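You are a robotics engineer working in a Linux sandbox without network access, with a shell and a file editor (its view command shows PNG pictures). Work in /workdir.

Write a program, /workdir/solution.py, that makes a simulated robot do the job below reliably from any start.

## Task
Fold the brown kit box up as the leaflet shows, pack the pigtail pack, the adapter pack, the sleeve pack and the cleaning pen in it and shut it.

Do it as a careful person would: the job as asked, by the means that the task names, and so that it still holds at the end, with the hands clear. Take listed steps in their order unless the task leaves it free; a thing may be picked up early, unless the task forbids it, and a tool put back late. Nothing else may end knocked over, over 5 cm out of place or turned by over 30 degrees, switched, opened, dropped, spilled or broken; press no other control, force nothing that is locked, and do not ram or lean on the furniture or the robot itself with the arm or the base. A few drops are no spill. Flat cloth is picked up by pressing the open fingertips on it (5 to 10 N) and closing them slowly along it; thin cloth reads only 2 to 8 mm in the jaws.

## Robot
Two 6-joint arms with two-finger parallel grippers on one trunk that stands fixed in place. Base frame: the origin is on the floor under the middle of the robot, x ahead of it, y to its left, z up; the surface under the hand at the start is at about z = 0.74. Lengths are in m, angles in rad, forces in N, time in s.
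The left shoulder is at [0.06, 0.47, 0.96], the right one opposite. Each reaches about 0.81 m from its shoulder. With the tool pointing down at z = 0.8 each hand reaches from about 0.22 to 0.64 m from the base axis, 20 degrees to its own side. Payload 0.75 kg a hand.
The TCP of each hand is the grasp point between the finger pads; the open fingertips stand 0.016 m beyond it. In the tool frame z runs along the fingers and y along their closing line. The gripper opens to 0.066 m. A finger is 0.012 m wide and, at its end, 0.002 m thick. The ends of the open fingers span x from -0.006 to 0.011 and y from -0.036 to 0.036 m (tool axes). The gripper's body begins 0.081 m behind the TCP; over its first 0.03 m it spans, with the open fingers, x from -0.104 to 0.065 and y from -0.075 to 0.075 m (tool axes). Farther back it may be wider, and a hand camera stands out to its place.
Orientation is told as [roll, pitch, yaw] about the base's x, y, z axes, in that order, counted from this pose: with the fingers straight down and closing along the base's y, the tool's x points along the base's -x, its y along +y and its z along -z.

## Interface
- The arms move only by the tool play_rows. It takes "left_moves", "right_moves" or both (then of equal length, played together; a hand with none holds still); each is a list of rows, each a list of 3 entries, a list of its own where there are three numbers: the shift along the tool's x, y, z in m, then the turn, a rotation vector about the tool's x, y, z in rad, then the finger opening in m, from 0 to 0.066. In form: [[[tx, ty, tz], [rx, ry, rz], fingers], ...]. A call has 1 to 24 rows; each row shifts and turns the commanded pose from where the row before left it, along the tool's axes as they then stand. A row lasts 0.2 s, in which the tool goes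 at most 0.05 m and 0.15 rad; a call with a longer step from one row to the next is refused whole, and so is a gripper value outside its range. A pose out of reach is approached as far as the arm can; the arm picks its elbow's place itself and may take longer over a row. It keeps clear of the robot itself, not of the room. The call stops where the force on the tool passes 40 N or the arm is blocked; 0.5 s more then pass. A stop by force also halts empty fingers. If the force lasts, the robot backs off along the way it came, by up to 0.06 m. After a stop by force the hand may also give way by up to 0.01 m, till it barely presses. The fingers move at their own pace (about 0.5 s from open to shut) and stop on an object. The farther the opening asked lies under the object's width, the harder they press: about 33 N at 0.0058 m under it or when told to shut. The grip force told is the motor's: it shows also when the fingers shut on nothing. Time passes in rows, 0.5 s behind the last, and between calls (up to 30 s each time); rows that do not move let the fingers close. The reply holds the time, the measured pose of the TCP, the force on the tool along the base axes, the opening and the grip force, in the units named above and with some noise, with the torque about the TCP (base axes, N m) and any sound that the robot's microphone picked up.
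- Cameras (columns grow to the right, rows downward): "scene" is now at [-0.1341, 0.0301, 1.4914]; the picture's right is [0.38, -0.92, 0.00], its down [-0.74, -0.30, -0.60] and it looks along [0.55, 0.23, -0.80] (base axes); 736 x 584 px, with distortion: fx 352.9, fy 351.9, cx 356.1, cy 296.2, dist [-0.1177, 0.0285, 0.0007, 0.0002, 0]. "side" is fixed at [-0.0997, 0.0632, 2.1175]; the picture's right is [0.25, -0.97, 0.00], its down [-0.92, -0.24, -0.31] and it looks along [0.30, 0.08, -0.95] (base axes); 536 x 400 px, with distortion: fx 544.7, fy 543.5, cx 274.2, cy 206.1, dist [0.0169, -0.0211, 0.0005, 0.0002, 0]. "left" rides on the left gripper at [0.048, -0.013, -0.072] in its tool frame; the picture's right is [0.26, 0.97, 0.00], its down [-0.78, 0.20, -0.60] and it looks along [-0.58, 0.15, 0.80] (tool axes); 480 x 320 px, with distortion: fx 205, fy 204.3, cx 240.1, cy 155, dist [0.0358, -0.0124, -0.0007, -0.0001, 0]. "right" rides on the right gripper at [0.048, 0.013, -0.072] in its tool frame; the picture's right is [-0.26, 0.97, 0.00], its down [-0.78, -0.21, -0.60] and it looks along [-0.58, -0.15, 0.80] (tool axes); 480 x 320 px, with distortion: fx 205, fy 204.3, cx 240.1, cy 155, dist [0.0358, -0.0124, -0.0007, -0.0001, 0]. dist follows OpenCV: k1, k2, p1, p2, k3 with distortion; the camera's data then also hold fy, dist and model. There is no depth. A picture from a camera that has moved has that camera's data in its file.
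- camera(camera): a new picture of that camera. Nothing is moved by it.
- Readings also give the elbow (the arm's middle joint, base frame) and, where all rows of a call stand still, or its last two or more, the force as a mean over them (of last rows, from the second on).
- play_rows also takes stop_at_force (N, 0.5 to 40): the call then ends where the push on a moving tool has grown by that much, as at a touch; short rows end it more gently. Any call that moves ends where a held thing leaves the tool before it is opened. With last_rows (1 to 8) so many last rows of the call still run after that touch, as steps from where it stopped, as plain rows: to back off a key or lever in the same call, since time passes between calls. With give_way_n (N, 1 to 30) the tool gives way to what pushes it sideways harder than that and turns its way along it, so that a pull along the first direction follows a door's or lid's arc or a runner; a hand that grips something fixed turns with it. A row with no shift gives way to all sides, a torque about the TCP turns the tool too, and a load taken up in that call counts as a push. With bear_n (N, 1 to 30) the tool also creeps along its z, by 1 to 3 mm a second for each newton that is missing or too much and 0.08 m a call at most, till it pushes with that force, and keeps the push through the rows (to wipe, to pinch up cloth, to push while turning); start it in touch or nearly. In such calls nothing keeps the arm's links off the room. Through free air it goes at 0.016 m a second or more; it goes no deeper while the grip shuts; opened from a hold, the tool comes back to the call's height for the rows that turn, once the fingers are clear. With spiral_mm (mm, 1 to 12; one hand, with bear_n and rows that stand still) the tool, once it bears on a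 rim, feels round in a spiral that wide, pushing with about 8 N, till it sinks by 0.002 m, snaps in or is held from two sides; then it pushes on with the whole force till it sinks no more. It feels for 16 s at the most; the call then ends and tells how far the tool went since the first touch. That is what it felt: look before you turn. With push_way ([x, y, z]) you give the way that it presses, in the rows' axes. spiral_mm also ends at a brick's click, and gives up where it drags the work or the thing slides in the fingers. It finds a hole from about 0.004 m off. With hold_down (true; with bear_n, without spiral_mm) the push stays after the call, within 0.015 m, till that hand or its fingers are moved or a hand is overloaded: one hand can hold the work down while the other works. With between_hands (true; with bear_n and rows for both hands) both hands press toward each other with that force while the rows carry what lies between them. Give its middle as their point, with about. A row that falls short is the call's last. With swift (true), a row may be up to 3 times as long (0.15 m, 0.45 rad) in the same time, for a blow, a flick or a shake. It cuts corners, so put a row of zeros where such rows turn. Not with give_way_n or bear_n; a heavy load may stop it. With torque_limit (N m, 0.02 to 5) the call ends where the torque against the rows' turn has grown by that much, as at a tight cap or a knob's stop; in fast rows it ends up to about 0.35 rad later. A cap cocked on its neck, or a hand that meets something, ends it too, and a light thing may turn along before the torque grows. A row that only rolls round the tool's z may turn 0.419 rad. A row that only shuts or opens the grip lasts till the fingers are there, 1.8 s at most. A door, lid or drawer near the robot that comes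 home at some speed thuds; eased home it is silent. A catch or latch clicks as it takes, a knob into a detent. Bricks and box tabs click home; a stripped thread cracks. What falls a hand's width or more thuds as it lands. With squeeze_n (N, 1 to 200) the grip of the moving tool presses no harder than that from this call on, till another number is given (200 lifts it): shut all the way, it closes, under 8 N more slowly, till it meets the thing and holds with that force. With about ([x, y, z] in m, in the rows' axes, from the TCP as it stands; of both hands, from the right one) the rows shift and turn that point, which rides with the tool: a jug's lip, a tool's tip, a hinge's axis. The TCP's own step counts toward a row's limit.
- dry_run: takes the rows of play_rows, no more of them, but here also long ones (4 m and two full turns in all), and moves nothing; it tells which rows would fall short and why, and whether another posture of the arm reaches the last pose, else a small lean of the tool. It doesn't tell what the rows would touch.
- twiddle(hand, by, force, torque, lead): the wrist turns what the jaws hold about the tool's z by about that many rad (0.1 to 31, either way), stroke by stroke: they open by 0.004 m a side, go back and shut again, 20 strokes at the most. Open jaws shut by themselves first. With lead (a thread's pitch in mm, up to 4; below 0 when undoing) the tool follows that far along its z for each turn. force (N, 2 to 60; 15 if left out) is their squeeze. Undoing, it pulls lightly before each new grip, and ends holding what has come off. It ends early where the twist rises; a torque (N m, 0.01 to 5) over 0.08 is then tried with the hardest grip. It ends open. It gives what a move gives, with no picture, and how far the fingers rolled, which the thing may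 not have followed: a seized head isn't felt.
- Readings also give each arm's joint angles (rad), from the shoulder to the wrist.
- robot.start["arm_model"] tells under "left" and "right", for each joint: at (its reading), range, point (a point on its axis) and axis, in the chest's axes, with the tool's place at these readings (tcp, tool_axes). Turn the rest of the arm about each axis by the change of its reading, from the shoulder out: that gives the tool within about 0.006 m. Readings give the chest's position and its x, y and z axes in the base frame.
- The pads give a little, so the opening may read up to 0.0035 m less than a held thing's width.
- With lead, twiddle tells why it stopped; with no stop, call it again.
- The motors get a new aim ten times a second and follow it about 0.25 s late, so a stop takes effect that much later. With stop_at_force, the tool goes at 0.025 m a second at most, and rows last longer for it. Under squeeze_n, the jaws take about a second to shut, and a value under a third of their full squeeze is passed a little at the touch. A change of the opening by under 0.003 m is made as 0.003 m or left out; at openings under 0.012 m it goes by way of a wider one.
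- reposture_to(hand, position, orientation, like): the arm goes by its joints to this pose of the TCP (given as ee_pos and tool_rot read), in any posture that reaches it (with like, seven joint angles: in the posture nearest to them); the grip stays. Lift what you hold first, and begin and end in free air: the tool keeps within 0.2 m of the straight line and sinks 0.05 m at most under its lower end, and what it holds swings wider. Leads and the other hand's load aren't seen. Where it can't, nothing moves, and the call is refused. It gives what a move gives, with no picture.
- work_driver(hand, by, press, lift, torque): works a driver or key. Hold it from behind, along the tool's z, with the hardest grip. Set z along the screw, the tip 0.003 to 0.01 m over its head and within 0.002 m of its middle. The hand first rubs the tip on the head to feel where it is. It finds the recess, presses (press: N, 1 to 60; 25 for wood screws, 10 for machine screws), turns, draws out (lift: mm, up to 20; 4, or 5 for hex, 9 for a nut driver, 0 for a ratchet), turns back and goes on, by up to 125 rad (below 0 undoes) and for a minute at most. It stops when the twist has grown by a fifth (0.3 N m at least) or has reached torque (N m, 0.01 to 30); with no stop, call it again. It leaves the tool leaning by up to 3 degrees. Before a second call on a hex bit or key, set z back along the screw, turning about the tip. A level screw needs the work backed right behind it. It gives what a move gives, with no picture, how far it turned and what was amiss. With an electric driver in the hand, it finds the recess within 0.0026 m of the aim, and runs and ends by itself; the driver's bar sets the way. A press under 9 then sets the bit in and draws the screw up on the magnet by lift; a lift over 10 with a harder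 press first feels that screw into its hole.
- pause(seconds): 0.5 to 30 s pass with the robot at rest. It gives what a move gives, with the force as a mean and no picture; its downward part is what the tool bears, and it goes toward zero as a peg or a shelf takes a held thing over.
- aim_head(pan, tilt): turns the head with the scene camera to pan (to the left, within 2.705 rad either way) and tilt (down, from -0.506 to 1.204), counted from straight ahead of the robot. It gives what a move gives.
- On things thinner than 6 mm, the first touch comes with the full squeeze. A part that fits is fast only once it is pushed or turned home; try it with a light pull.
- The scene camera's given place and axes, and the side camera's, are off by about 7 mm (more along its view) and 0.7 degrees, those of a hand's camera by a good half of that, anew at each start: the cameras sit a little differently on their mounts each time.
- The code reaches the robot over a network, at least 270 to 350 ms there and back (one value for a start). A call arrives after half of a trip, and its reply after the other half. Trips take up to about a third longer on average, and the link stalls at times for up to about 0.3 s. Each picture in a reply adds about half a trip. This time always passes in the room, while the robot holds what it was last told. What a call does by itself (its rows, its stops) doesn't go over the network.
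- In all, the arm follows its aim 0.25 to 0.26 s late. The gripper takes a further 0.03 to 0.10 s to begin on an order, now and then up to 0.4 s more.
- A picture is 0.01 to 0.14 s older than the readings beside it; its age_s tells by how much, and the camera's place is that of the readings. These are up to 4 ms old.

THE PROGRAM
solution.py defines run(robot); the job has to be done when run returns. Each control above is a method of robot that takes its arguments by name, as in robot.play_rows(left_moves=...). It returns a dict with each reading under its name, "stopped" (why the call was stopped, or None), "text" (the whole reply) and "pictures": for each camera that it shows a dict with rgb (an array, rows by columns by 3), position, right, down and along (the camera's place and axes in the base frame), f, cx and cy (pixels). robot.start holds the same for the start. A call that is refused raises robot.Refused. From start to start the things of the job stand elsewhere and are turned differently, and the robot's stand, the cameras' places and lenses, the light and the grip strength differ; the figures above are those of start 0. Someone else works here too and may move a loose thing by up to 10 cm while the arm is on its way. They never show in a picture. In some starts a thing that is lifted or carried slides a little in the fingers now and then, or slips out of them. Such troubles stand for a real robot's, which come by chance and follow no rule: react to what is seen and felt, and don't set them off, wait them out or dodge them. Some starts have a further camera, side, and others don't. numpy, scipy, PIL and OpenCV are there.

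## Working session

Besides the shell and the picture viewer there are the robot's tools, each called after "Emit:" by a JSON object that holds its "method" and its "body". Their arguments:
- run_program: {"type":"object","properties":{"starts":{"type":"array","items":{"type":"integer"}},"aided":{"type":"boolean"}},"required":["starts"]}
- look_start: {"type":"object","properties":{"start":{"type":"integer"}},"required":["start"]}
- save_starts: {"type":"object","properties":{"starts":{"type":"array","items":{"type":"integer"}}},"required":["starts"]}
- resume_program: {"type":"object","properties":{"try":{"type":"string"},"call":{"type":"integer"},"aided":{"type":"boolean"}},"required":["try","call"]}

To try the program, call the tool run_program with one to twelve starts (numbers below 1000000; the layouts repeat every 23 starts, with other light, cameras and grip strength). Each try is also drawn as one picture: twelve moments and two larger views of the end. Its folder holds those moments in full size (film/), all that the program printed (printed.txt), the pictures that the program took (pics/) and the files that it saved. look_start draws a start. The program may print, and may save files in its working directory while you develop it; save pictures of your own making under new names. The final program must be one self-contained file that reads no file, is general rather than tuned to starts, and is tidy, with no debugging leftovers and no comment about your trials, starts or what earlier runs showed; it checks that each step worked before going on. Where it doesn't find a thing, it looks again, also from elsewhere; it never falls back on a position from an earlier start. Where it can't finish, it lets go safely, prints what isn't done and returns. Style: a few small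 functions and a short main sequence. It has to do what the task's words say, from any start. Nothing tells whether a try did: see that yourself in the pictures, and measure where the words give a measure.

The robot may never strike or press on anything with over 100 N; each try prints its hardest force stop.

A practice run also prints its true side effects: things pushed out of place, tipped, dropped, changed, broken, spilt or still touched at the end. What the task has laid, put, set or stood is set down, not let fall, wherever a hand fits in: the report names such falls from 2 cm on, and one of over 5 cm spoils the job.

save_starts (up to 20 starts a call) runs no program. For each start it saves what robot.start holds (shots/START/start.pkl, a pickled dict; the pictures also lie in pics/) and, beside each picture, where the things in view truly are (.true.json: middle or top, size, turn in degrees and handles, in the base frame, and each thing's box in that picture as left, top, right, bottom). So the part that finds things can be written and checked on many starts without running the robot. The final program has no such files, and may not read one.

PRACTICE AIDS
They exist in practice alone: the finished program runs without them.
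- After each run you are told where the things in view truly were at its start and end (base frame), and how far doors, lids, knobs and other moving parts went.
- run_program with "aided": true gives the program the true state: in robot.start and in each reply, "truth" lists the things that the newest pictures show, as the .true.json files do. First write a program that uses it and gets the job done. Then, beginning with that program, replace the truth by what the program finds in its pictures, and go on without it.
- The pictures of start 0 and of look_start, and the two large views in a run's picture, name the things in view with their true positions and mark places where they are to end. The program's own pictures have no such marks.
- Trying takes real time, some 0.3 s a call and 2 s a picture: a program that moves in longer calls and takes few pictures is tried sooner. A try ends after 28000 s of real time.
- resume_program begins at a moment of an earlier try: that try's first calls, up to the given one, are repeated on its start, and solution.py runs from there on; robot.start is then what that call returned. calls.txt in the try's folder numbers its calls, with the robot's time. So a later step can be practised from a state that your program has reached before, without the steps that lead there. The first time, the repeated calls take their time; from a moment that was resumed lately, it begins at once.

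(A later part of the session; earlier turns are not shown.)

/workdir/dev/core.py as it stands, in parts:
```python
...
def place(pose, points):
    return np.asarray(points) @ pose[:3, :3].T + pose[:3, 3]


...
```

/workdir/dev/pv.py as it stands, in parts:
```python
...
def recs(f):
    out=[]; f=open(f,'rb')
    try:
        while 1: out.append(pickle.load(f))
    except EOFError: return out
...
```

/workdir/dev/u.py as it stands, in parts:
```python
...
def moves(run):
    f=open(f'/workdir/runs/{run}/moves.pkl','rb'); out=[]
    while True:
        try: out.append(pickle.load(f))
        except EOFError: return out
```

```bash
cd /workdir; dev/l 111_start89 | sed -n '/===== fold_flap/,$p' | head -70; grep station runs/111_start89/log.txt | tail -8; cat dev/tr.py; cat dev/go.py; cat dev/h.py
```

```text
===== fold_flap
 994 seated gf 7.8 shift -0.7 [0.360 -0.116 1] [-15  -2   7] [43 -2  1] F [17  2  0] w58.4 
 997 lifted gf 0.1 [0.359 -0.116 1] Fl=5 [-43   6  40] [13  5 34] F [ 0  0 -6] w56.1 
1008 seated gf 7.2 shift -9.2 [0.358 -0.116 0] [-23   0   8] [35  0  2] F [14  1 -1] w58.2 
1012 lifted gf 2.6 [0.357 -0.117 0] Fl=56 [-41   0  40] [15 -1 33] F [ 6 -1 -3] w56.7 
1015 set [0.357 -0.117 0] Fl=27 [-1  0 18] [55  0 12] F [-2 -2  3] w56.1 
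1020 upright gf 1.7 [0.357 -0.117 0] Fl=69 [-40   8  69] [ 4  8 33] F [3 2 2] w56.5 
1022 folded gf 0.5 [0.357 -0.117 0] Fl=100 [-53   5  71] [-13   6  31] F [6 4 5] w56.3 
1029 flap [0.357 -0.117 0] Fl=52 [-101  445  322] [-70 492 321] F [ 1  0 -4] w56.1 
===== far_wing
1069 seated gf 9.7 shift 0.0 [0.373 -0.123 -1] [46  4  1] [-13   4   6] F [16  0  4] w58.8 
1072 lifted gf 0.1 [0.375 -0.123 0] Rw=9 [  9 -17  27] [-46 -14  34] F [ 9 -8 -5] w56.1 
   STOP 1083.7 None left hand out of reach, approached as far as the arm can: row 11 (row 11: the arm would meet the other arm; short by 0.005 m and 0.017 rad)
FAILED fold the far wing the left hand was stopped: None ^^^^
  File "solution.py", line 1134, in stroke
    work(rig, arm, [Mark(frame(position=-0.0125 * Z) @ outside, -3 * Z), *seat], 4, wait=1)
    ~~~~^^^^^^^^^^^^^^^^^^^^^^^^^^^^^^^^^^^^^^^^^^^^^^^^^^^^^^^^^^^^^^^^^^^^^^^^^^^^^^^^^^^
  File "solution.py", line 980, in work
    raise Failed(f"the {arm.name} hand was stopped: {rig.reply['stopped']}")
<run_path>.Failed: the left hand was stopped: None
1143 seated gf 7.9 shift 0.0 [0.376 -0.128 0] [43  5  1] [-15   4   7] F [18 -1  8] w58.4 
1147 lifted gf 3.3 [0.376 -0.127 0] Rw=52 [27  6 29] [-30   5  35] F [16 -6 -4] w56.9 
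1149 set [0.376 -0.128 0] Rw=24 [49  2  9] [-7  2 15] F [-7  6  3] w56.1 
1156 upright gf 3.2 [0.385 -0.124 3] Rw=95 [-8  5 28] [-65   4  37] F [15 -3 -8] w57.1 
1160 folded gf 0.1 [0.385 -0.124 3] Rw=172 [-29   3   7] [-83   3  15] F [ 0  4 21] w54.8 
1169 far wing [0.386 -0.124 3] Rw=96 [-126  457  321] [-98 506 321] F [ 5 -2  2] w56.1 
===== near_wing
   STOP 1196.5 None left hand out of reach, approached as far as the arm can: row 1 (row 1: the arm would meet the robot's body; short by 0.004 m and 0.0 rad)
   STOP 1197.7 None left hand out of reach, approached as far as the arm can: row 2 (row 2: the arm would meet the robot's body; short by 0.003 m and 0.0 rad)
FAILED fold the near wing the left hand was stopped: None ^^^^
  File "solution.py", line 1134, in stroke
    work(rig, arm, [Mark(frame(position=-0.0125 * Z) @ outside, -3 * Z), *seat], 4, wait=1)
    ~~~~^^^^^^^^^^^^^^^^^^^^^^^^^^^^^^^^^^^^^^^^^^^^^^^^^^^^^^^^^^^^^^^^^^^^^^^^^^^^^^^^^^^
  File "solution.py", line 980, in work
    raise Failed(f"the {arm.name} hand was stopped: {rig.reply['stopped']}")
<run_path>.Failed: the left hand was stopped: None
   STOP 1246.3 None left hand out of reach, approached as far as the arm can: row 5 (row 5: the arm would meet the robot's body; short by 0.013 m and 0.0 rad)
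FAILED fold the near wing the left hand was stopped: None se, attitude, width + clear, 12, lean).pose, 0.056)
    ~~~^^^^^^^^^^^^^^^^^^^^^^^^^^^^^^^^^^^^^^^^^^^^^^^^^^^^^^^^^^^^^^^^^^^^^^^
  File "solution.py", line 999, in hop
    work(rig, arm, [pose], 16)
    ~~~~^^^^^^^^^^^^^^^^^^^^^^
  File "solution.py", line 980, in work
    raise Failed(f"the {arm.name} hand was stopped: {rig.reply['stopped']}")
<run_path>.Failed: the left hand was stopped: None
   STOP 1290.6 None left hand out of reach, approached as far as the arm can: row 1 (row 1: the arm would meet the robot's body; short by 0.004 m and 0.0 rad)
   STOP 1291.7 None left hand out of reach, approached as far as the arm can: row 1 (row 1: the arm would meet the robot's body; short by 0.004 m and 0.0 rad)
FAILED fold the near wing the left hand was stopped: None ^^^^
  File "solution.py", line 1134, in stroke
    work(rig, arm, [Mark(frame(position=-0.0125 * Z) @ outside, -3 * Z), *seat], 4, wait=1)
    ~~~~^^^^^^^^^^^^^^^^^^^^^^^^^^^^^^^^^^^^^^^^^^^^^^^^^^^^^^^^^^^^^^^^^^^^^^^^^^^^^^^^^^^
  File "solution.py", line 980, in work
    raise Failed(f"the {arm.name} hand was stopped: {rig.reply['stopped']}")
<run_path>.Failed: the left hand was stopped: None
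   STOP 1338.3 None left hand out of reach, approached as far as the arm can: row 5 (row 5: the arm would meet the robot's body; short by 0.013 m and 0.0 rad)
FAILED fold the near wing the left hand was stopped: None se, attitude, width + clear, 12, lean).pose, 0.056)
    ~~~^^^^^^^^^^^^^^^^^^^^^^^^^^^^^^^^^^^^^^^^^^^^^^^^^^^^^^^^^^^^^^^^^^^^^^^
  File "solution.py", line 999, in hop
    work(rig, arm, [pose], 16)
    ~~~~^^^^^^^^^^^^^^^^^^^^^^
  File "solution.py", line 980, in work
    raise Failed(f"the {arm.name} hand was stopped: {rig.reply['stopped']}")
<run_path>.Failed: the left hand was stopped: None
station 0.34 0.07 [0.34 0.07] 0.0 0.011
station 0.36 -0.11 [ 0.36 -0.11] 0.0 0.013
station 0.36 -0.11 [ 0.36 -0.11] 0.0 0.002
station 0.36 -0.11 [ 0.36 -0.11] 0.0 0.002
station 0.388 -0.11 [ 0.388 -0.11 ] 0.0 0.014
station 0.388 -0.11 [ 0.388 -0.11 ] 0.0 0.014
station 0.388 -0.11 [ 0.388 -0.11 ] 0.0 0.014
station 0.388 -0.11 [ 0.388 -0.11 ] 0.0 0.014
"""tips in the base frame (mm): tr.py RUN t0 t1"""
import sys; sys.path.insert(0,'/workdir/dev')
from pv import *
d=glob.glob('/workdir/runs/%s*'%sys.argv[1])[0]
for m in recs(d+'/moves.pkl'):
    if float(sys.argv[2])<=m['t']<=float(sys.argv[3]):
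        s='%.0f'%m['t']
        for n,a in m['arms'].items():
            if len(sys.argv)>4 and n[0] not in sys.argv[4]: continue
            tip=C.place(a['pose'],C.Z*C.TIP)-(0,0,.74); cmd=C.place(a['command'],C.Z*C.TIP)-(0,0,.74)
            s+=' %s%s %s lead %s p%s F%s w%.0f'%(n[0].upper(),m['n'].get(n+'_moves',''),*(','.join('%.0f'%x for x in v) for v in (tip*1000,(cmd-tip)*1000,a['push'],a['force'])),a['width']*1000)
        print(s,(m['stopped'] or '')[:30],'REACH' if 'out of reach' in m['text'] else '')
KEYS = 'survey clear_table place far_side near_side fold_ears crease lock_front pack fold_flap far_wing near_wing lift_lid shut'.split()
def run(robot):
    import traceback
    rig = load_rig(robot, BLOB) if 'BLOB' in globals() else Rig(robot)
    try:
        for key, name in list(zip(KEYS, STEPS))[KEYS.index(FIRST):KEYS.index(FINAL) + 1]:
            debug('=====', key); save_rig(rig, key)
            if not attempt(rig, name): return print('NOT DONE', key)
        save_rig(rig, 'end'); print('done')
    except Exception:
        debug(traceback.format_exc()); print(traceback.format_exc()[-600:])
def run(robot):
    import traceback
    rig=load_rig(robot,BLOB)
    try: trial(rig,*rig.arms)
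    except (Failed, robot.Refused) as e: debug('FAILED',e, traceback.format_exc()[-500:]); print('FAILED',e)
```

```bash
cd /workdir; for d in runs/11[01]_*; do if grep -q "===== shut" $d/log.txt; then echo "## $d"; sed -n '/===== shut/,$p' $d/log.txt | grep -E "^ *[0-9]+ (158|on flap|in|home|shut) |^located.*lid" | cut -c1-150 | head -7; fi; done
```

```text
## runs/110_start55
located [ 0.381 -0.106] -0.4 {'lid': 68, 'flap': 65} [(162, 1521)] [0.372 -0.106 -1] Lid=67
1026 158 [0.372 -0.106 -1] [-44 -40 110] F [-5  8  2] w0.0 
1033 on flap [0.372 -0.106 -1] [ 25 -98 106] [ 25 -47 113] F [1 1 4] w52.1 
1052 in [0.372 -0.106 -1] Fl=94 Lid=79 [ 26 -82  68] [ 26 -54  88] F [ 0 -1 -4] w34.7 
1061 home [0.372 -0.107 -1] Fl=88 Lid=92 [ 24 -95  53] [ 24 -59  53] F [1 0 3] w36.0 
1074 shut [0.372 -0.107 -1] [-139  437  322] [-109  489  321] F [ 4 -3  2] w60.1 
located [ 0.38  -0.106] -1.7 {'back wall': 87, 'lid': 90, 'flap': 90} [(283, 2025), (267, 2036), (132, 1668), (203, 1542)] [0.372 -0.107 -1]
## runs/110_start57
located [ 0.383 -0.102] 0.9 {'lid': 71, 'flap': 58} [(161, 1058)] [0.374 -0.103 0] Lid=68
1066 158 [0.374 -0.103 0] [-45 -45 110] F [-5  9  3] w0.0 
1072 on flap [0.374 -0.103 0] [ 25 -95 100] [ 25 -44 108] F [1 0 3] w51.8 
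1092 in [0.374 -0.103 1] Fl=93 BW=87 Lid=82 [ 27 -80  62] [ 27 -53  83] F [ 1 -1 -5] w34.3 
1101 home [0.374 -0.104 1] Fl=87 RBe=90 Lid=92 LBe=90 [ 26 -92  55] [ 26 -55  55] F [ 3  2 15] w36.6 
1115 shut [0.374 -0.104 1] [-129  439  322] [-98 490 321] F [ 5 -3  2] w59.8 
located [ 0.38  -0.103] 0.6 {'back wall': 86, 'lid': 92, 'flap': 90} [(360, 1564), (331, 1565), (151, 1271), (186, 1134)] [0.374 -0.104 1]
## runs/110_start58
located [ 0.375 -0.114] 2.2 {'lid': 69, 'flap': 67} [(169, 1175)] [0.369 -0.118 1] Lid=66
1375 158 [0.369 -0.118 1] [-40 -42 112] F [-6  9  3] w0.0 
1381 on flap [0.369 -0.118 1] [ 27 -95 107] [ 27 -43 115] F [1 0 2] w52.5 
1399 in [0.370 -0.118 2] Fl=95 Lid=78 [ 31 -81  69] [ 31 -54  89] F [ 3 -1 -2] w33.6 
1409 home [0.370 -0.119 2] Fl=88 Lid=92 [ 25 -94  53] [ 25 -57  53] F [ 0 -1  5] w37.0 
1422 shut [0.370 -0.119 2] [-108  453  325] [-76 503 324] F [ 5 -3  2] w59.4 
located [ 0.373 -0.114] 2.0 {'back wall': 92, 'lid': 86, 'flap': 64} [(273, 1577), (280, 1579), (189, 1274), (181, 1109)] [0.370 -0.119 2]
## runs/110_start60
located [ 0.379 -0.106] 1.7 {'lid': 70, 'flap': 63} [(195, 1002)] [0.369 -0.109 1] Lid=68
1065 158 [0.369 -0.109 1] [-41 -45 113] F [-5  9  3] w0.0 
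1072 on flap [0.369 -0.109 1] [ 24 -96 101] [ 24 -44 108] F [2 0 4] w52.4 
1090 in [0.370 -0.108 2] Fl=94 Lid=81 [ 26 -82  62] [ 27 -55  82] F [ 1 -2 -4] w33.4 
1099 home [0.370 -0.108 2] Fl=87 Lid=93 [ 25 -93  53] [ 25 -57  53] F [ 5  2 10] w36.2 
1112 shut [0.370 -0.108 2] [-121  445  322] [-90 496 322] F [ 4 -3  3] w59.8 
located [ 0.377 -0.104] 1.4 {'back wall': 88, 'lid': 90, 'flap': 90} [(401, 1349), (321, 1347), (219, 1123), (192, 747)] [0.370 -0.108 2]
## runs/111_start69
located [ 0.394 -0.101] 1.3 {'lid': 78, 'flap': 51} [(193, 768)] [0.375 -0.097 2] Lid=70
1184 158 [0.375 -0.097 2] [-53 -42 104] F [-5  8  2] w0.0 
1191 on flap [0.375 -0.097 2] [ 18 -92 100] [ 18 -40 108] F [1 1 2] w52.0 
1209 in [0.377 -0.095 2] RBe=89 Fl=92 BW=87 Lid=83 [ 23 -78  61] [ 23 -51  82] F [ 1 -2 -4] w33.6 
1219 home [0.377 -0.096 2] Fl=88 Lid=92 [ 20 -87  55] [ 20 -50  55] F [ 2  1 15] w37.0 
1232 shut [0.377 -0.096 2] [-139  437  319] [-108  488  319] F [ 5 -2  2] w59.6 
located [ 0.381 -0.097] 0.7 {'back wall': 91, 'lid': 86, 'flap': 72} [(512, 1143), (528, 1134), (235, 961), (276, 953)] [0.377 -0.096 2]
## runs/111_start77
located [ 0.382 -0.108] -1.2 {'lid': 73, 'flap': 60} [(154, 1444)] [0.373 -0.117 -3] Lid=70
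1061 158 [0.373 -0.117 -3] [-36 -43 103] F [-6  9  2] w0.0 
1067 on flap [0.373 -0.117 -3] [ 25 -96 101] [ 24 -44 109] F [1 1 4] w52.6 
1085 in [0.374 -0.115 -2] Fl=92 BW=87 RBe=89 Lid=83 LBe=89 [ 27 -80  62] [ 27 -54  81] F [-1 -2 -4] w32.8 
1095 home [0.374 -0.115 -2] Fl=87 Lid=92 [ 26 -92  54] [ 26 -56  54] F [ 3  1 12] w36.0 
1107 shut [0.374 -0.115 -2] [-144  439  320] [-115  492  320] F [ 4 -2  2] w59.8 
located [ 0.38  -0.106] -1.8 {'back wall': 89, 'lid': 89, 'flap': 90} [(275, 1943), (251, 1953), (116, 1588), (141, 1398)] [0.374 -0.115 -2]
## runs/111_start79
located [ 0.392 -0.102] 0.4 {'lid': 73, 'flap': 60} [(205, 841)] [0.389 -0.104 -1] Lid=70
1582 158 [0.389 -0.104 -1] [-37 -43 105] F [-6 10  2] w0.0 
1588 on flap [0.389 -0.104 -1] [ 24 -94 100] [ 24 -42 108] F [1 0 2] w52.5 
1607 in [0.390 -0.103 0] Fl=92 BW=87 RBe=90 Lid=81 [ 27 -79  65] [ 27 -52  86] F [1 0 0] w34.3 
1617 home [0.391 -0.104 0] Fl=86 Lid=92 LBe=90 [ 26 -90  54] [ 26 -54  55] F [ 5  4 12] w36.2 
1629 shut [0.391 -0.104 0] [-143  435  320] [-113  486  320] F [ 5 -2  2] w60.0 
located [ 0.392 -0.1  ] -0.2 {'back wall': 89, 'lid': 90, 'flap': 90} [(475, 1099), (436, 1103), (212, 909), (201, 576)] [0.391 -0.104 0]
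## runs/111_start82
located [ 0.382 -0.107] 3.3 {'lid': 72, 'flap': 60} [(176, 1488)] [0.375 -0.111 3] Lid=69
1271 158 [0.375 -0.111 3] [-40 -42 106] F [-6  8  3] w0.0 
1277 on flap [0.375 -0.111 3] [ 23 -96 105] [ 23 -45 112] F [1 1 4] w51.9 
1296 in [0.375 -0.110 4] Fl=92 BW=87 RBe=89 Lid=82 [ 25 -79  67] [ 25 -52  87] F [ 1  0 -3] w33.7 
1305 home [0.375 -0.111 3] Fl=87 Lid=93 [ 21 -94  53] [ 21 -58  53] F [3 2 5] w35.9 
1318 shut [0.375 -0.111 3] [-113  450  319] [-81 501 318] F [ 5 -3  2] w60.4 
located [ 0.379 -0.106] 3.5 {'back wall': 92, 'lid': 86, 'flap': 65} [(285, 1794), (335, 1803), (182, 1428), (179, 1327)] [0.375 -0.111 3]
## runs/111_start86
located [ 0.392 -0.104] -0.8 {'lid': 72, 'flap': 58} [(156, 1161)] [0.372 -0.108 -2] Lid=67
1346 158 [0.372 -0.108 -2] [-50 -44 115] F [-5  8  3] w0.0 
1352 on flap [0.372 -0.108 -2] [ 23 -97 100] [ 23 -45 107] F [1 1 3] w51.9 
1371 in [0.372 -0.106 -1] Fl=92 RBe=89 BW=87 Lid=82 [ 26 -80  63] [ 26 -52  84] F [ 0 -1 -5] w34.8 
1380 home [0.372 -0.107 -1] Fl=87 Lid=92 [ 24 -91  53] [ 24 -55  53] F [1 1 9] w35.7 
1393 shut [0.372 -0.107 -1] [-149  435  324] [-121  488  323] F [ 4 -3  2] w60.0 
located [ 0.38  -0.102] -1.5 {'back wall': 88, 'lid': 90, 'flap': 90} [(214, 1720), (183, 1491), (173, 922), (75, 561)] [0.372 -0.107 -1]
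## runs/111_start87
located [ 0.385 -0.104] 2.5 {'lid': 73, 'flap': 59} [(138, 814)] [0.375 -0.101 2] Lid=69
1150 158 [0.375 -0.101 2] [-52 -39 105] F [-5  9  3] w0.0 
1156 on flap [0.375 -0.101 2] [ 22 -98 101] [ 22 -47 109] F [0 0 4] w51.8 
1175 in [0.376 -0.099 3] Fl=84 BW=86 RBe=89 LBe=89 Lid=79 [ 27 -79  75] [ 27 -52  96] F [-3 -4  7] w33.8 
1185 home [0.377 -0.099 3] Fl=3 Lid=91 [ 23 -91  59] [ 23 -55  59] F [ 3  1 17] w36.6 
1198 shut [0.377 -0.102 2] Fl=24 Lid=59 [-121  444  319] [-89 495 319] F [ 3 -3  2] w59.8 
located [ 0.381 -0.1  ] 2.1 {'back wall': 88, 'lid': 54, 'flap': 44} [(164, 1234), (278, 1552), (199, 1529), (43, 731)] [0.377 -0.102 2]
## runs/111_start91
located [ 0.39  -0.106] 3.4 {'lid': 75, 'flap': 56} [(117, 942)] [0.377 -0.104 3] Lid=69
1142 158 [0.377 -0.104 3] [-55 -38 106] F [-5  9  3] w0.0 
1148 on flap [0.377 -0.104 3] [ 24 -98 103] [ 23 -46 110] F [1 1 3] w52.5 
1168 in [0.377 -0.105 3] Fl=92 BW=87 RBe=91 Lid=82 LBe=91 [ 24 -80  67] [ 24 -54  86] F [ 0 -1 -3] w31.6 
1178 home [0.378 -0.105 3] Fl=85 Lid=94 [ 20 -96  50] [ 20 -58  50] F [1 0 5] w37.7 
1191 shut [0.378 -0.105 3] [-121  448  320] [-88 498 320] F [ 3 -2  2] w59.8 
located [ 0.383 -0.107] 3.7 {'back wall': 94, 'lid': 86, 'flap': 64} [(252, 1471), (269, 1519), (210, 812), (141, 703)] [0.378 -0.105 3]
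```

```bash
cd /workdir; sed -n '/===== pack/,/===== fold_flap/p' runs/111_start79/log.txt | grep -v "^   [cas]\|^   pig\|^   pressed\|^saved" | cut -c1-220; cat src/55_items.py
```

```text
===== pack
station 0.34 0.07 [0.34 0.07] 0.0 0.011
located [0.369 0.182] 0.2 {} [(295, 2431)] [0.369 0.181 0] IW=85
located [0.351 0.085] 2.0 {} [(290, 2385)] [0.356 0.086 3]
located [0.351 0.085] 1.9 {} [(296, 2439)] [0.356 0.086 3]
located [0.345 0.072] 2.8 {} [(280, 2462)] [0.350 0.072 4]
items {'cle': array([ 0.415, -0.154, -1.511]), 'ada': array([ 0.572, -0.022, -0.624]), 'pig': array([ 0.545, -0.122, -0.564]), 'sle': array([ 0.349, -0.161,  1.132])}
located [0.346 0.073] 2.8 {} [(319, 2734)] [0.351 0.072 3]
 587 drawn [0.351 0.072 3] [ 166 -114   26] F [9 7 4] w0.0 
items {'cle': array([ 0.415, -0.154, -1.511]), 'ada': array([ 0.521, -0.035, -0.624]), 'pig': array([ 0.546, -0.122, -0.564]), 'sle': array([ 0.349, -0.161,  1.132])}
located [0.346 0.073] 2.8 {} [(303, 2741)] [0.351 0.072 3]
 607 at item [0.351 0.072 3] [-14 -30   5] [-14  32   5] F [-15   3   2] w61.7 
 611 gripped [0.351 0.072 3] [-14 -19   5] [-14  22   5] F [-2  1  3] w40.8 
 618 put [0.267 0.115 0] Rs=91 Ls=91 [-54  61  12] [-13  61  13] F [-4  6 14] w41.0 
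located [0.264 0.115] -0.8 {} [(30, 1415)] [0.269 0.115 0]
 640 drawn [0.269 0.115 0] [ 225 -230   20] F [10  6  2] w0.0 
items {'cle': array([ 0.422, -0.154, -1.691]), 'pig': array([ 0.489, -0.118, -0.524]), 'sle': array([ 0.349, -0.161,  1.132])}
located [0.264 0.115] -0.7 {} [(256, 2007)] [0.269 0.115 0]
 661 drawn [0.269 0.115 0] [ 170 -242   19] F [9 7 0] w0.0 
items {'cle': array([ 0.401, -0.161, -1.241]), 'pig': array([ 0.434, -0.132, -0.524]), 'sle': array([ 0.348, -0.161,  1.152])}
located [0.264 0.115] -0.7 {} [(262, 2004)] [0.269 0.115 0]
 682 drawn [0.269 0.115 0] [ 113 -243   19] F [7 6 0] w0.0 
items {'cle': array([ 0.385, -0.172, -0.822]), 'pig': array([ 0.379, -0.131, -0.524]), 'sle': array([ 0.337, -0.175,  1.072])}
located [0.264 0.115] -0.7 {} [(261, 2009)] [0.269 0.115 0]
 703 drawn [0.269 0.115 0] [ 163 -218   19] F [-7 -6  5] w0.0 
items {'cle': array([ 0.393, -0.178, -0.484]), 'pig': array([ 0.416, -0.108, -0.524]), 'sle': array([ 0.337, -0.175,  1.072])}
located [0.264 0.115] -0.7 {} [(256, 2006)] [0.269 0.115 0]
 724 drawn [0.269 0.115 0] [ 103 -248   19] F [ 4  3 -2] w0.0 
items {'cle': array([ 0.384, -0.18 , -0.544]), 'pig': array([ 0.367, -0.134, -0.524]), 'sle': array([ 0.33 , -0.183,  1.072])}
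located [0.264 0.115] -0.7 {} [(261, 2007)] [0.269 0.115 0]
 744 drawn [0.269 0.115 0] [ 157 -236   18] F [-8 -6  6] w0.0 
items {'cle': array([ 0.387, -0.183, -0.314]), 'pig': array([ 0.406, -0.122, -0.504]), 'sle': array([ 0.331, -0.182,  1.072])}
located [0.264 0.115] -0.8 {} [(263, 2007)] [0.269 0.115 0]
 766 drawn [0.269 0.115 0] [  85 -233   19] F [6 6 0] w0.0 
items {'cle': array([ 0.387, -0.183, -0.374]), 'pig': array([ 0.35 , -0.121, -0.484]), 'sle': array([ 0.329, -0.185,  1.072])}
located [0.264 0.115] -0.7 {} [(262, 2006)] [0.269 0.115 0]
 786 drawn [0.269 0.115 0] [ 143 -251   18] F [-7 -4  5] w0.0 
items {'cle': array([ 0.393, -0.179, -0.982]), 'pig': array([ 0.397, -0.134, -0.484]), 'sle': array([ 0.33 , -0.184,  1.082])}
located [0.264 0.115] -0.7 {} [(258, 2005)] [0.269 0.115 0]
 820 drawn [0.269 0.115 0] [  80 -216   19] F [ 6  5 -2] w0.0 
items {'cle': array([ 0.388, -0.183, -0.454]), 'pig': array([ 0.342, -0.102, -0.464]), 'sle': array([ 0.331, -0.182,  1.092])}
located [0.264 0.115] -0.7 {} [(263, 2007)] [0.269 0.115 0]
 841 drawn [0.269 0.115 0] [ 131 -245   19] F [-6 -5  4] w0.0 
items {'cle': array([ 0.392, -0.192, -0.434]), 'pig': array([ 0.393, -0.133, -0.484]), 'sle': array([ 0.33 , -0.184,  1.072])}
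located [0.264 0.115] -0.7 {} [(260, 2005)] [0.269 0.115 0]
 874 drawn [0.269 0.115 0] [  75 -214   19] F [ 4  6 -2] w0.0 
items {'cle': array([ 0.387, -0.183, -0.314]), 'pig': array([ 0.34 , -0.101, -0.464]), 'sle': array([ 0.331, -0.182,  1.092])}
located [0.264 0.115] -0.7 {} [(255, 2011)] [0.269 0.115 0]
 895 drawn [0.269 0.115 0] [ 129 -245   18] F [-7 -4  5] w0.0 
items {'cle': array([ 0.391, -0.184, -0.722]), 'pig': array([ 0.392, -0.133, -0.504]), 'sle': array([ 0.33 , -0.185,  1.072])}
located [0.264 0.115] -0.7 {} [(258, 2009)] [0.269 0.115 0]
 928 drawn [0.269 0.115 0] [  97 -194   19] F [-5 -7  5] w0.0 
items {'cle': array([ 0.389, -0.184, -0.334]), 'pig': array([ 0.364, -0.088, -0.484]), 'sle': array([ 0.331, -0.182,  1.072])}
located [0.264 0.115] -0.7 {} [(262, 2005)] [0.269 0.115 0]
 949 drawn [0.269 0.115 0] [ 134 -251   19] F [ 5  7 -1] w0.0 
items {'cle': array([ 0.384, -0.18 , -0.653]), 'pig': array([ 0.395, -0.14 , -0.524]), 'sle': array([ 0.33 , -0.183,  1.072])}
[('pig', [134.0, -256.0, 10.0], -29.0, 0), ('ada', [50.0, -5.0, 14.0], -87.0, 0), ('sle', [71.0, -299.0, 9.0], -120.0, 0), ('cle', [144.0, -307.0, 9.0], -24.0, 0)]
FAILED pack the items not packed: pigtail pack, cleaning pen, sleeve pack 
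station 0.34 0.07 [0.34 0.07] 0.0 0.011
located [0.264 0.115] -0.9 {} [(222, 1753)] [0.269 0.115 0]
located [0.312 0.076] -5.6 {} [(296, 2208)] [0.317 0.078 -5]
located [0.328 0.072] -8.5 {} [(287, 2283)] [0.333 0.072 -8]
located [0.336 0.071] -9.4 {} [(300, 2287)] [0.340 0.071 -9]
items {'cle': array([ 0.382, -0.176, -0.813]), 'pig': array([ 0.396, -0.14 , -0.524]), 'sle': array([ 0.331, -0.183,  1.072])}
located [0.335 0.071] -9.6 {} [(347, 2486)] [0.340 0.071 -9]
 997 at item [0.340 0.071 -9] [-4 38  8] [ -4 -28   7] F [0 1 4] w65.8 
1001 gripped [0.340 0.071 -9] [-5 27  5] [ -5 -20   5] F [1 1 5] w46.7 
   STOP 1005.0 stopped in row 5 (right hand): the held thing left the tool; the commanded pose is now the measured one
1005 put [0.340 0.071 -9] [  83 -180   85] [  79 -187   84] F [ 2  3 -1] w8.0 stopped in row 5 (right hand): the held thing left the tool; the commanded pose 
items {'cle': array([ 0.398, -0.174, -1.152]), 'pig': array([ 0.396, -0.134, -0.524]), 'sle': array([ 0.33 , -0.184,  1.062])}
located [0.335 0.071] -9.6 {} [(351, 2494)] [0.340 0.071 -9]
1026 at item [0.340 0.071 -9] [-1 34  7] [ -1 -32   7] F [1 1 3] w66.0 
1030 gripped [0.340 0.071 -9] [-1 23  6] [ -1 -24   6] F [-1  1  5] w46.7 
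1037 put [0.340 0.071 -9] [-14 -29  10] [-60 -30  10] F [0 1 5] w46.7 
located [0.339 0.071] -8.8 {} [(311, 2129)] [0.340 0.071 -9]
1066 at item [0.340 0.071 -9] [  1 -18  13] [ 1 21 14] F [ 2 -3 16] w38.5 
1071 gripped [0.340 0.071 -9] [ 3  2 11] F [ 2 -1 10] w0.5 
items {'cle': array([ 0.396, -0.187, -0.185]), 'sle': array([ 0.331, -0.17 ,  1.022])}
located [0.339 0.07 ] -8.6 {} [(341, 2361)] [0.340 0.071 -9]
1091 at item [0.340 0.071 -9] [-15 -26   7] [-15  28   7] F [ 1 -1  3] w54.2 
1095 gripped [0.340 0.071 -9] [-16 -15   6] [-16  17   6] F [ 0 -1  5] w32.8 
1102 put [0.342 0.074 -9] [ 57 -45  13] [ 24 -46  13] F [ -5 -12   9] w33.0 
located [0.34  0.075] -8.7 {} [(312, 2290)] [0.342 0.074 -9]
1117 at item [0.342 0.074 -9] [ -1 -18   7] [-1 20  8] F [1 2 3] w37.7 
1120 gripped [0.342 0.074 -9] [-1 -8  6] [-1 10  6] F [0 1 4] w17.5 
1128 put [0.342 0.075 -9] [-3 30 15] [15 30 15] F [-2 -3  6] w17.3 
[('pig', [-36.0, -35.0, 13.0], -98.0, 0), ('ada', [52.0, -3.0, 14.0], -103.0, 0), ('sle', [46.0, -42.0, 29.0], -103.0, 32), ('cle', [10.0, 3.0, 12.0], -98.0, 0)]
===== fold_flap


# ---------------------------------------------------------------- the leaflet

# The middles of its drawings in mm, to the right of the board's middle and up from its foot.
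DRAWINGS = np.array([(-152, 219), (-53, 226), (47, 225), (149, 224), (-151, 144), (-51, 136), (45, 135), (145, 136),
                     (-153, 51), (-27, 50), (124, 43)])


def on_board(points):
    """Points of the slanting board in the frame of its foot, whose x runs backward."""
    return np.asarray(points) @ np.array([(0, -1, 0), (0.5, 0, 0.866)]) / 1000


def find_leaflet(view):
    """The pose of the leaflet's foot, from the pattern of its drawings."""
    pattern = on_board(DRAWINGS[:, None] + [(0, 0), (-50, 0), (50, 0), (0, 43), (0, -41)])
    brown = cv2.GaussianBlur(view.brown, (0, 0), 1.5)
    best, score = np.array([0.5, 0.3, 0]), 0
    for shift, turning, count in ((0.015, 0.06, 22), (0.004, 0.015, 5)):
        steps = np.arange(-count, count + 1)
        spots, yaws = best[:2] + shift * np.stack(np.meshgrid(steps, steps), -1).reshape(-1, 2), best[2] + turning * steps
        for yaw in yaws:
            pixels = view.project(place(on_table(0, 0, yaw), pattern) + np.insert(spots, 2, 0, 1)[:, None, None])
            found = sample(brown, pixels)
            rise = np.clip((found[..., :1] - found[..., 1:]) / 0.1, -1, 1)
            scores = ((rise.min(2) + rise.mean(2)) * (sample(view.hidden, pixels[:, :, 0], 1) == 0)).sum(1) / 2
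            if scores.max() > score:
                best, score = np.r_[spots[scores.argmax()], yaw], scores.max()
    debug("leaflet", best.round(3), round(score, 1))
    if score < 4:
        raise Failed("the leaflet is not in sight")
    return on_table(*best)


def clutter(rig, view):
    """The pixels that the box and the leaflet cover."""
    mask = draw_box(view, rig.box, rig.folds)
    corners = [(x, y, z) for y in (-0.21, 0.21) for x, z in ((0, 0), (0.15, 0), (0.15, 0.26))]
    cv2.fillConvexPoly(mask, cv2.convexHull(np.clip(view.project(place(rig.leaflet, corners)), -9999, 9999).astype(np.int32)), 1)
    return cv2.dilate(mask, np.ones((5, 5)))


# ---------------------------------------------------------------- the things to pack

# Length, width and height in mm; of the pen, its blue body.
ITEMS = {"cleaning pen": (62, 18, 18), "adapter pack": (60, 42, 22), "pigtail pack": (75, 48, 20), "sleeve pack": (70, 34, 18)}
CELL = 0.002


class Plan:
    """A picture redrawn as from above at the height of the packs' tops, its colours counted from the table's."""

    def __init__(self, view, masked):
        self.grid, self.eye = table_grid(CELL) + 0.02 * Z, view.pose[:3, 3]
        pixels = view.project(self.grid)
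        colour = np.dstack([sample(view.colour[..., k], pixels) for k in range(3)])
        seen = sample(masked, pixels, 1) == 0
        bare = colour[seen & (colour.min(2) > 45) & (np.linalg.norm(self.grid[..., :2] - (0.4, -0.1), axis=2) < 0.25)]
        table = np.median(bare, 0) if len(bare) else np.full(3, 128.0)
        grey = np.ptp(np.log((colour + 12) / (table + 12)), axis=2) < 0.2
        robot = (grey & (colour.sum(2) < 0.55 * table.sum()) | (colour.max(2) < 25)).astype(np.uint8)
        seen &= cv2.dilate(cv2.morphologyEx(robot, cv2.MORPH_OPEN, np.ones((9, 9))), np.ones((3, 3))) == 0
        table = cv2.medianBlur(np.where((seen & grey)[..., None], colour, table).astype(np.uint8), 61)
        self.shade = np.log((colour + 12) / (table + 12.0)).transpose(2, 0, 1)
        red, green, blue = self.shade
        tints = (blue - np.maximum(red + 0.1, green), green - np.maximum(red, blue),
                 np.minimum(green - blue - 1.2 * (red - green), 3 * (red - green) + 0.1), np.minimum(self.shade.min(0), 0.2 - np.ptp(self.shade, axis=0)))
        self.tint = {name: np.clip(tint / 0.1 - 0.5, 0, 1) * seen for name, tint in zip(ITEMS, tints)}
        self.thing = np.max([*self.tint.values(), np.clip(self.shade.max(0) / 0.1 - 0.5, 0, 1) * seen], 0)
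        self.bare, self.seen = (np.abs(self.shade).max(0) < 0.12) * seen, seen * 1.0

    def at(self, image, points):
        return sample(image, (points - self.grid[0, 0, :2])[..., ::-1] / CELL)

    def block(self, name, poses):
        """For an item at each x, y and yaw: points round its top, the same round its outline, and the normals there."""
        length, width, height = np.divide(ITEMS[name], 1000)
        rim, out = along_outline(np.array([(-1, -1), (1, -1), (1, 1), (-1, 1)]) * (length / 2, width / 2), 0.007)
        axes = np.stack([np.cos(poses[:, 2:]), np.sin(poses[:, 2:])], -1)
        rim, out = (v[:, :1] * axes + v[:, 1:2] * axes[..., ::-1] * (-1, 1) for v in (rim, out))
        top, sink = poses[:, None, :2] + rim, (self.eye[:2] - poses[:, None, :2]) * height / (self.eye[2] - TABLE)
        return top, top + sink * ((sink * out).sum(2, keepdims=True) > 0), out

    def contrast(self, points, out):
        inner, outer = points - 0.0025 * out, points + 0.0025 * out
        step = np.max([np.abs(self.at(shade, inner) - self.at(shade, outer)) for shade in self.shade], 0)
        return np.where(self.at(self.seen, inner) * self.at(self.seen, outer) > 0.9, np.tanh(step / 0.3), 0.3).mean(1)

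    def fit(self, name, point):
        """How well the item fits near a point, and its x, y and yaw there."""
        best = np.r_[point, 0]
        for shift, turning, count in ((0.004, np.pi / 15, 5), (0.0015, 0.06, 2), (0.0006, 0.02, 2)):
            shifts, turns = shift * np.arange(-count, count + 1), turning * np.arange(-1.5 * count, 1.5 * count + 1)
            poses = best + np.stack(np.meshgrid(shifts, shifts, turns), -1).reshape(-1, 3)
            top, outline, out = self.block(name, poses)
            filled = self.at(self.thing + (1 - self.seen) / 2, np.hstack([top - 0.003 * out, top - 0.009 * out])).mean(1)
            around = self.at(self.bare + (1 - self.seen) / 2 - self.thing, outline + 0.008 * out).mean(1)
            scores = (self.contrast(top, out) + self.contrast(outline, out)) * (0.5 + filled) * (2 + around) / 9
            k = scores.argmax()
            best = poses[k]
        hue = self.at(self.tint[name], np.vstack([top[k] - 0.003 * out[k], top[k] - 0.009 * out[k], outline[k] - 0.003 * out[k]])).mean()
        return scores[k] * np.tanh(hue / (0.3 if name == "sleeve pack" else 0.06)), best

    def find(self, names):
        """For each of the named items, how well it fits at best, and its x, y and yaw there."""
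        found, free = {}, np.linalg.norm(self.grid[..., :2] - (0.42, -0.1), axis=2) < 0.36
        for name in names:
            lure = self.thing * np.tanh(cv2.GaussianBlur(self.tint[name], (0, 0), 10) / 0.03)
            heat = (cv2.GaussianBlur(lure, (0, 0), 7) - cv2.GaussianBlur(lure, (0, 0), 20)) * free
            peaks = np.argwhere((heat == cv2.dilate(heat, np.ones((15, 15)))) & (heat > 0.04))
            fits = sorted((self.fit(name, self.grid[x, y, :2]) for x, y in sorted(peaks, key=lambda cell: -heat[tuple(cell)])[:6]), key=lambda fit: -fit[0])
            fits = [fit for fit in fits if all(score < 0.3 or np.linalg.norm(fit[1][:2] - pose[:2]) > 0.025 for score, pose in found.values())]
            debug('  ', name[:3], [(round(float(f[0]), 2), f[1].round(3)) for f in fits[:2]])
            found[name] = score, pose = fits[0] if fits else (0, np.zeros(3))
            if score > 0.3:
                free &= np.linalg.norm(self.grid[..., :2] - pose[:2], axis=2) > 0.035
        return found
```

```bash
cd /workdir; grep -l "left the tool" runs/*/log.txt | while read f; do echo $f; grep "STOP.*left the tool" $f | cut -c1-120; done; ls runs | wc -l; cat dev/pv.py; cat > dev/t9.py <<'E'
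"""jumps of things between successive looks (truth)"""
import sys; sys.path.insert(0,'/workdir/dev')
from pv import *
for d in sorted(glob.glob('/workdir/runs/%s*'%sys.argv[1])):
    try: L=recs(d+'/looks.pkl'); M=recs(d+'/moves.pkl')
    except Exception: continue
    last={}
    for l in L:
        for t in l['truth'] or []:
            n=t['name']
            if n in ('brown kit box','pigtail pack','adapter pack','sleeve pack','cleaning pen'):
                c=np.array(t['centre'][:2]); 
                if n in last and np.linalg.norm(c-last[n][0])>.03 and l['t'] and last[n][1]:
                    # was a hand near it meanwhile?
                    near=min([np.linalg.norm(np.r_[last[n][0],.75]-C.place(a['pose'],C.Z*C.TIP))-(.33 if 'box' in n else 0)*(C.place(a['pose'],C.Z*C.TIP)[2]<.80 and a['push'].any()) for m in M if last[n][1]<=m['t']<=l['t'] for a in m['arms'].values()]+[9])
                    if near>.035 and n!='x': print(d.split('/')[-1],n,last[n][1],l['t'],last[n][0],c,round(near,3))
                last[n]=(c,l['t'])
E
python3 dev/t9.py 11 | head -40
```

```text
runs/102_start49/log.txt
   STOP 532.3 stopped in row 8 (left hand): the held thing left the tool; the commanded pose is now the measured one
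runs/104_start51/log.txt
   STOP 530.6 stopped in row 5 (left hand): the held thing left the tool; the commanded pose is now the measured one
runs/111_start77/log.txt
   STOP 615.3 stopped in row 6 (right hand): the held thing left the tool; the commanded pose is now the measured one
   STOP 668.5 stopped in row 7 (right hand): the held thing left the tool; the commanded pose is now the measured one
   STOP 693.6 stopped in row 6 (right hand): the held thing left the tool; the commanded pose is now the measured one
runs/111_start79/log.txt
   STOP 1005.0 stopped in row 5 (right hand): the held thing left the tool; the commanded pose is now the measured one
135
"""saved scene pictures of a run, with the state that the program had then"""
import sys,glob,json,pickle,os,numpy as np,cv2
sys.path.insert(0,'/workdir/dev')
import core as C
C.debug=lambda *a:None
def recs(f):
    out=[]; f=open(f,'rb')
    try:
        while 1: out.append(pickle.load(f))
    except EOFError: return out
class Run:
    def __init__(s,run):
        s.d=glob.glob('/workdir/runs/%s*'%run)[0]
        times=[float(l.split()[1]) for l in open(s.d+'/calls.txt') if 'camera' in l]
        pics=[p for p in sorted(glob.glob(s.d+'/pics/*.png'),key=lambda p:int(os.path.basename(p).split('_')[0])) if '/000_' not in p]
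        s.pics=list(zip(times[-len(pics):],pics)); s.moves=recs(s.d+'/moves.pkl')
        f=[f for f in glob.glob(s.d+'/*.pkl') if not f.endswith(('moves.pkl','looks.pkl','survey.pkl'))][0]
        s.rest=pickle.load(open(f,'rb'))['rest']
    def at(s,t,cam='scene'):
        t,p=[(a,p) for a,p in s.pics if a>=t-.5 and cam in p][0]
        pic=json.load(open(p[:-4]+'.json')); pic['rgb']=cv2.imread(p)[...,::-1].copy()
        m=[m for m in s.moves if m['t']<=t][-1]
        return C.View(pic,C.camera_pose(pic)@s.rest['head_error']),m['box'],dict(m['rest']['folds'])
def overlay(view,box,folds,k=3):
    im=cv2.resize(view.rgb[...,::-1],None,fx=k,fy=k,interpolation=cv2.INTER_CUBIC); P=C.panel_poses(box,folds); al=[]
    for n,(c,_) in C.SLABS.items():
        p=(view.project(C.place(P[n],c[:len(c)//2]))+.5)*k; al.append(p); cv2.polylines(im,[p.astype(np.int32)],True,(255,255,0),1,cv2.LINE_AA)
    for n,m in C.match_outline(view,box,folds,2).items():
        for r in m: cv2.circle(im,tuple(((r[3:5]+.5)*k).astype(int)),2,(0,0,255),-1)
    al=np.vstack(al); x0,y0=np.maximum(al.min(0).astype(int)-50,0); x1,y1=al.max(0).astype(int)+50
    return im[y0:y1,x0:x1]
111_start69 pigtail pack 879.4 892.4 [0.31  0.096] [ 0.322 -0.093] 0.074
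111_start69 adapter pack 879.4 892.4 [0.312 0.169] [ 0.329 -0.025] 0.066
111_start69 sleeve pack 879.4 892.4 [0.382 0.084] [ 0.394 -0.11 ] 0.045
111_start69 pigtail pack 909.8 923.0 [ 0.322 -0.094] [ 0.323 -0.135] 0.083
111_start69 adapter pack 909.8 923.0 [ 0.329 -0.025] [ 0.323 -0.065] 0.141
111_start69 sleeve pack 909.8 923.0 [ 0.394 -0.11 ] [ 0.397 -0.142] 0.076
111_start69 cleaning pen 909.8 923.0 [ 0.37  -0.053] [ 0.366 -0.089] 0.113
111_start77 adapter pack 441.9 529.6 [ 0.312 -0.123] [ 0.321 -0.076] 0.138
111_start77 pigtail pack 765.2 777.0 [0.31  0.039] [ 0.324 -0.116] 0.102
111_start77 adapter pack 765.2 777.0 [0.309 0.109] [ 0.328 -0.049] 0.056
111_start77 sleeve pack 765.2 777.0 [0.385 0.037] [ 0.401 -0.12 ] 0.094
111_start77 cleaning pen 765.2 777.0 [0.353 0.063] [ 0.37  -0.094] 0.065
111_start79 brown kit box 603.5 623.4 [0.351 0.072] [0.269 0.115] 0.072
111_start79 adapter pack 962.5 971.2 [0.314 0.109] [0.361 0.068] 0.195
111_start79 pigtail pack 1154.3 1173.3 [0.299 0.046] [ 0.304 -0.113] 0.08
111_start79 adapter pack 1154.3 1173.3 [0.391 0.064] [ 0.397 -0.089] 0.07
111_start79 sleeve pack 1154.3 1173.3 [0.379 0.026] [ 0.385 -0.133] 0.082
111_start79 cleaning pen 1154.3 1173.3 [0.349 0.076] [ 0.353 -0.082] 0.053
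111_start82 cleaning pen 39.2 41.6 [ 0.368 -0.037] [ 0.302 -0.056] 0.086
111_start82 cleaning pen 594.9 669.0 [ 0.354 -0.107] [ 0.356 -0.054] 0.113
111_start82 pigtail pack 837.8 850.4 [0.303 0.039] [ 0.326 -0.129] 0.101
111_start82 adapter pack 837.8 850.4 [0.293 0.11 ] [ 0.32  -0.062] 0.062
111_start82 sleeve pack 837.8 850.4 [0.378 0.047] [ 0.403 -0.124] 0.084
111_start86 pigtail pack 1022.1 1034.0 [0.298 0.047] [ 0.3   -0.089] 0.106
111_start86 adapter pack 1022.1 1034.0 [0.302 0.119] [ 0.311 -0.022] 0.069
111_start86 sleeve pack 1022.1 1034.0 [0.374 0.038] [ 0.376 -0.106] 0.087
111_start86 cleaning pen 1022.1 1034.0 [0.35  0.082] [ 0.356 -0.061] 0.048
111_start86 pigtail pack 1051.9 1065.8 [ 0.3   -0.089] [ 0.308 -0.132] 0.087
111_start86 adapter pack 1051.9 1065.8 [ 0.312 -0.022] [ 0.314 -0.063] 0.142
111_start86 sleeve pack 1051.9 1065.8 [ 0.376 -0.106] [ 0.386 -0.141] 0.078
111_start86 cleaning pen 1051.9 1065.8 [ 0.356 -0.061] [ 0.361 -0.099] 0.106
111_start87 adapter pack 576.2 667.4 [ 0.348 -0.109] [ 0.36  -0.064] 0.124
111_start87 pigtail pack 832.5 844.6 [0.299 0.045] [ 0.317 -0.107] 0.107
111_start87 adapter pack 832.5 844.6 [0.3   0.121] [ 0.324 -0.035] 0.069
111_start87 sleeve pack 832.5 844.6 [0.378 0.044] [ 0.396 -0.112] 0.084
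111_start89 pigtail pack 911.4 930.1 [0.302 0.043] [ 0.282 -0.103] 0.078
111_start89 adapter pack 911.4 930.1 [0.311 0.111] [ 0.295 -0.036] 0.045
111_start89 sleeve pack 911.4 930.1 [0.374 0.032] [ 0.357 -0.117] 0.083
111_start89 pigtail pack 948.1 963.1 [ 0.282 -0.103] [ 0.323 -0.144] 0.08
111_start89 adapter pack 948.1 963.1 [ 0.295 -0.036] [ 0.322 -0.077] 0.133
```

```bash
cd /workdir; sed -n '/===== pack/,/===== fold_flap/p' runs/111_start77/log.txt | grep -v "^   [cas]\|^   pig\|^   pressed\|^saved" | cut -c1-200; python3 dev/t9.py 1 | awk '{d=$4-$3; if ($0 ~ /kit box/) print}'; grep -h "sound\|heard" runs/111_start77/log.txt | head -3 | cut -c1-300
```

```text
===== pack
station 0.34 0.07 [0.34 0.07] 0.0 0.011
located [0.361 0.189] -3.4 {} [(258, 4124)] [0.363 0.182 -3] IW=85
located [0.352 0.087] -1.3 {} [(316, 4146)] [0.353 0.082 -1]
located [0.354 0.088] -1.3 {} [(341, 4338)] [0.355 0.084 -1]
located [0.344 0.072] 0.3 {} [(220, 4236)] [0.344 0.067 0]
items {'cle': array([ 0.43 , -0.159, -0.833]), 'ada': array([ 0.327, -0.068,  1.312]), 'pig': array([ 0.255, -0.226, -0.165]), 'sle': array([ 0.515, -0.261,  0.922])}
located [0.345 0.073] 0.3 {} [(255, 4760)] [0.345 0.067 0]
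 579 at item [0.345 0.067 0] [ -2 -34   7] [-2 28  7] F [-5  1  4] w61.9 
 584 gripped [0.345 0.067 0] [  2 -23   8] [ 2 18  8] F [-2  0  2] w41.0 
 590 put [0.345 0.067 0] [-15  44  11] [-56  43  10] F [-3 -7  7] w41.0 
located [0.348 0.073] 0.9 {} [(279, 3893)] [0.345 0.067 0]
 608 at item [0.345 0.067 0] [  1 -17   8] [ 1 20  8] F [2 1 2] w37.8 
 612 gripped [0.345 0.067 0] [ 0 -8  6] [ 0 10  6] F [1 4 4] w17.3 
   STOP 615.3 stopped in row 6 (right hand): the held thing left the tool; the commanded pose is now the measured one
 615 put [0.345 0.067 0] [  74 -203   84] F [0 0 1] w0.0 stopped in row 6 (right hand): the held thing left the tool; the commanded pose 
items {'cle': array([ 0.387, -0.166, -0.653]), 'pig': array([ 0.255, -0.226, -0.165]), 'sle': array([ 0.515, -0.26 ,  0.922])}
located [0.346 0.073] 0.4 {} [(271, 4435)] [0.345 0.067 0]
 634 at item [0.345 0.067 0] [ -1 -18   7] [-1 20  7] F [0 1 3] w38.2 
 639 gripped [0.345 0.067 0] [-2 -7  6] [-2 10  6] F [-1 -2  6] w17.3 
 646 put [0.345 0.067 0] [-1 28 11] [16 28 11] F [1 2 3] w17.3 
located [0.348 0.073] 0.9 {} [(277, 3968)] [0.345 0.067 0]
 660 at item [0.345 0.067 0] [  2 -34   7] [ 2 32  7] F [1 2 3] w65.9 
 665 gripped [0.345 0.067 0] [  2 -24   6] [ 2 23  6] F [ 0 -1  5] w46.8 
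   STOP 668.5 stopped in row 7 (right hand): the held thing left the tool; the commanded pose is now the measured one
 668 put [0.345 0.067 0] [ -90 -257   86] [ -78 -231   86] F [-2  0  0] w28.8 stopped in row 7 (right hand): the held thing left the tool; the commanded pose 
items {'pig': array([ 0.261, -0.213, -0.185]), 'sle': array([ 0.515, -0.26 ,  0.942])}
located [0.346 0.073] 0.3 {} [(268, 4237)] [0.345 0.067 0]
 686 at item [0.345 0.067 0] [  0 -32   5] [ 0 33  5] F [0 3 2] w65.5 
 690 gripped [0.345 0.067 0] [  0 -23   4] [ 0 24  4] F [-1 -2  4] w47.2 
   STOP 693.6 stopped in row 6 (right hand): the held thing left the tool; the commanded pose is now the measured one
 694 put [0.345 0.067 0] [ -85 -272   84] [ -76 -251   84] F [-1 -1 -2] w23.4 stopped in row 6 (right hand): the held thing left the tool; the commanded pose 
items {'pig': array([ 0.262, -0.214, -0.234]), 'sle': array([ 0.515, -0.26 ,  0.922])}
located [0.346 0.073] 0.4 {} [(272, 4250)] [0.345 0.067 0]
 711 at item [0.345 0.067 0] [  0 -33   6] [-1 33  6] F [0 2 2] w65.9 
 715 gripped [0.345 0.067 0] [ -1 -25   4] [-1 22  4] F [1 3 5] w46.8 
 722 put [0.345 0.067 0] LFe=90 [-58 -30   7] [-12 -30   8] F [1 1 2] w46.8 
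located [0.349 0.073] 0.9 {} [(278, 3609)] [0.345 0.067 0]
 739 at item [0.345 0.067 0] [  0 -25   6] [ 0 31  6] F [-6  4  4] w55.8 
 743 gripped [0.345 0.067 0] [  3 -14   6] [ 3 19  6] F [-4  2  2] w32.8 
 751 put [0.345 0.067 0] [ 54 -29   8] [ 21 -29   8] F [-1 -2  5] w32.8 
[('pig', [-39.0, -33.0, 13.0], 90.0, 0), ('ada', [-39.0, 37.0, 14.0], -91.0, 0), ('sle', [36.0, -37.0, 12.0], -90.0, 0), ('cle', [4.0, -10.0, 12.0], -90.0, 0)]
===== fold_flap
111_start79 brown kit box 603.5 623.4 [0.351 0.072] [0.269 0.115] 0.072
 510 pressed [0.358 0.183 -4] WT=90 IW=91 [-24 -90  41] [-25 -81  55] F [-1  2 28] w16.9  heard: click, click
```

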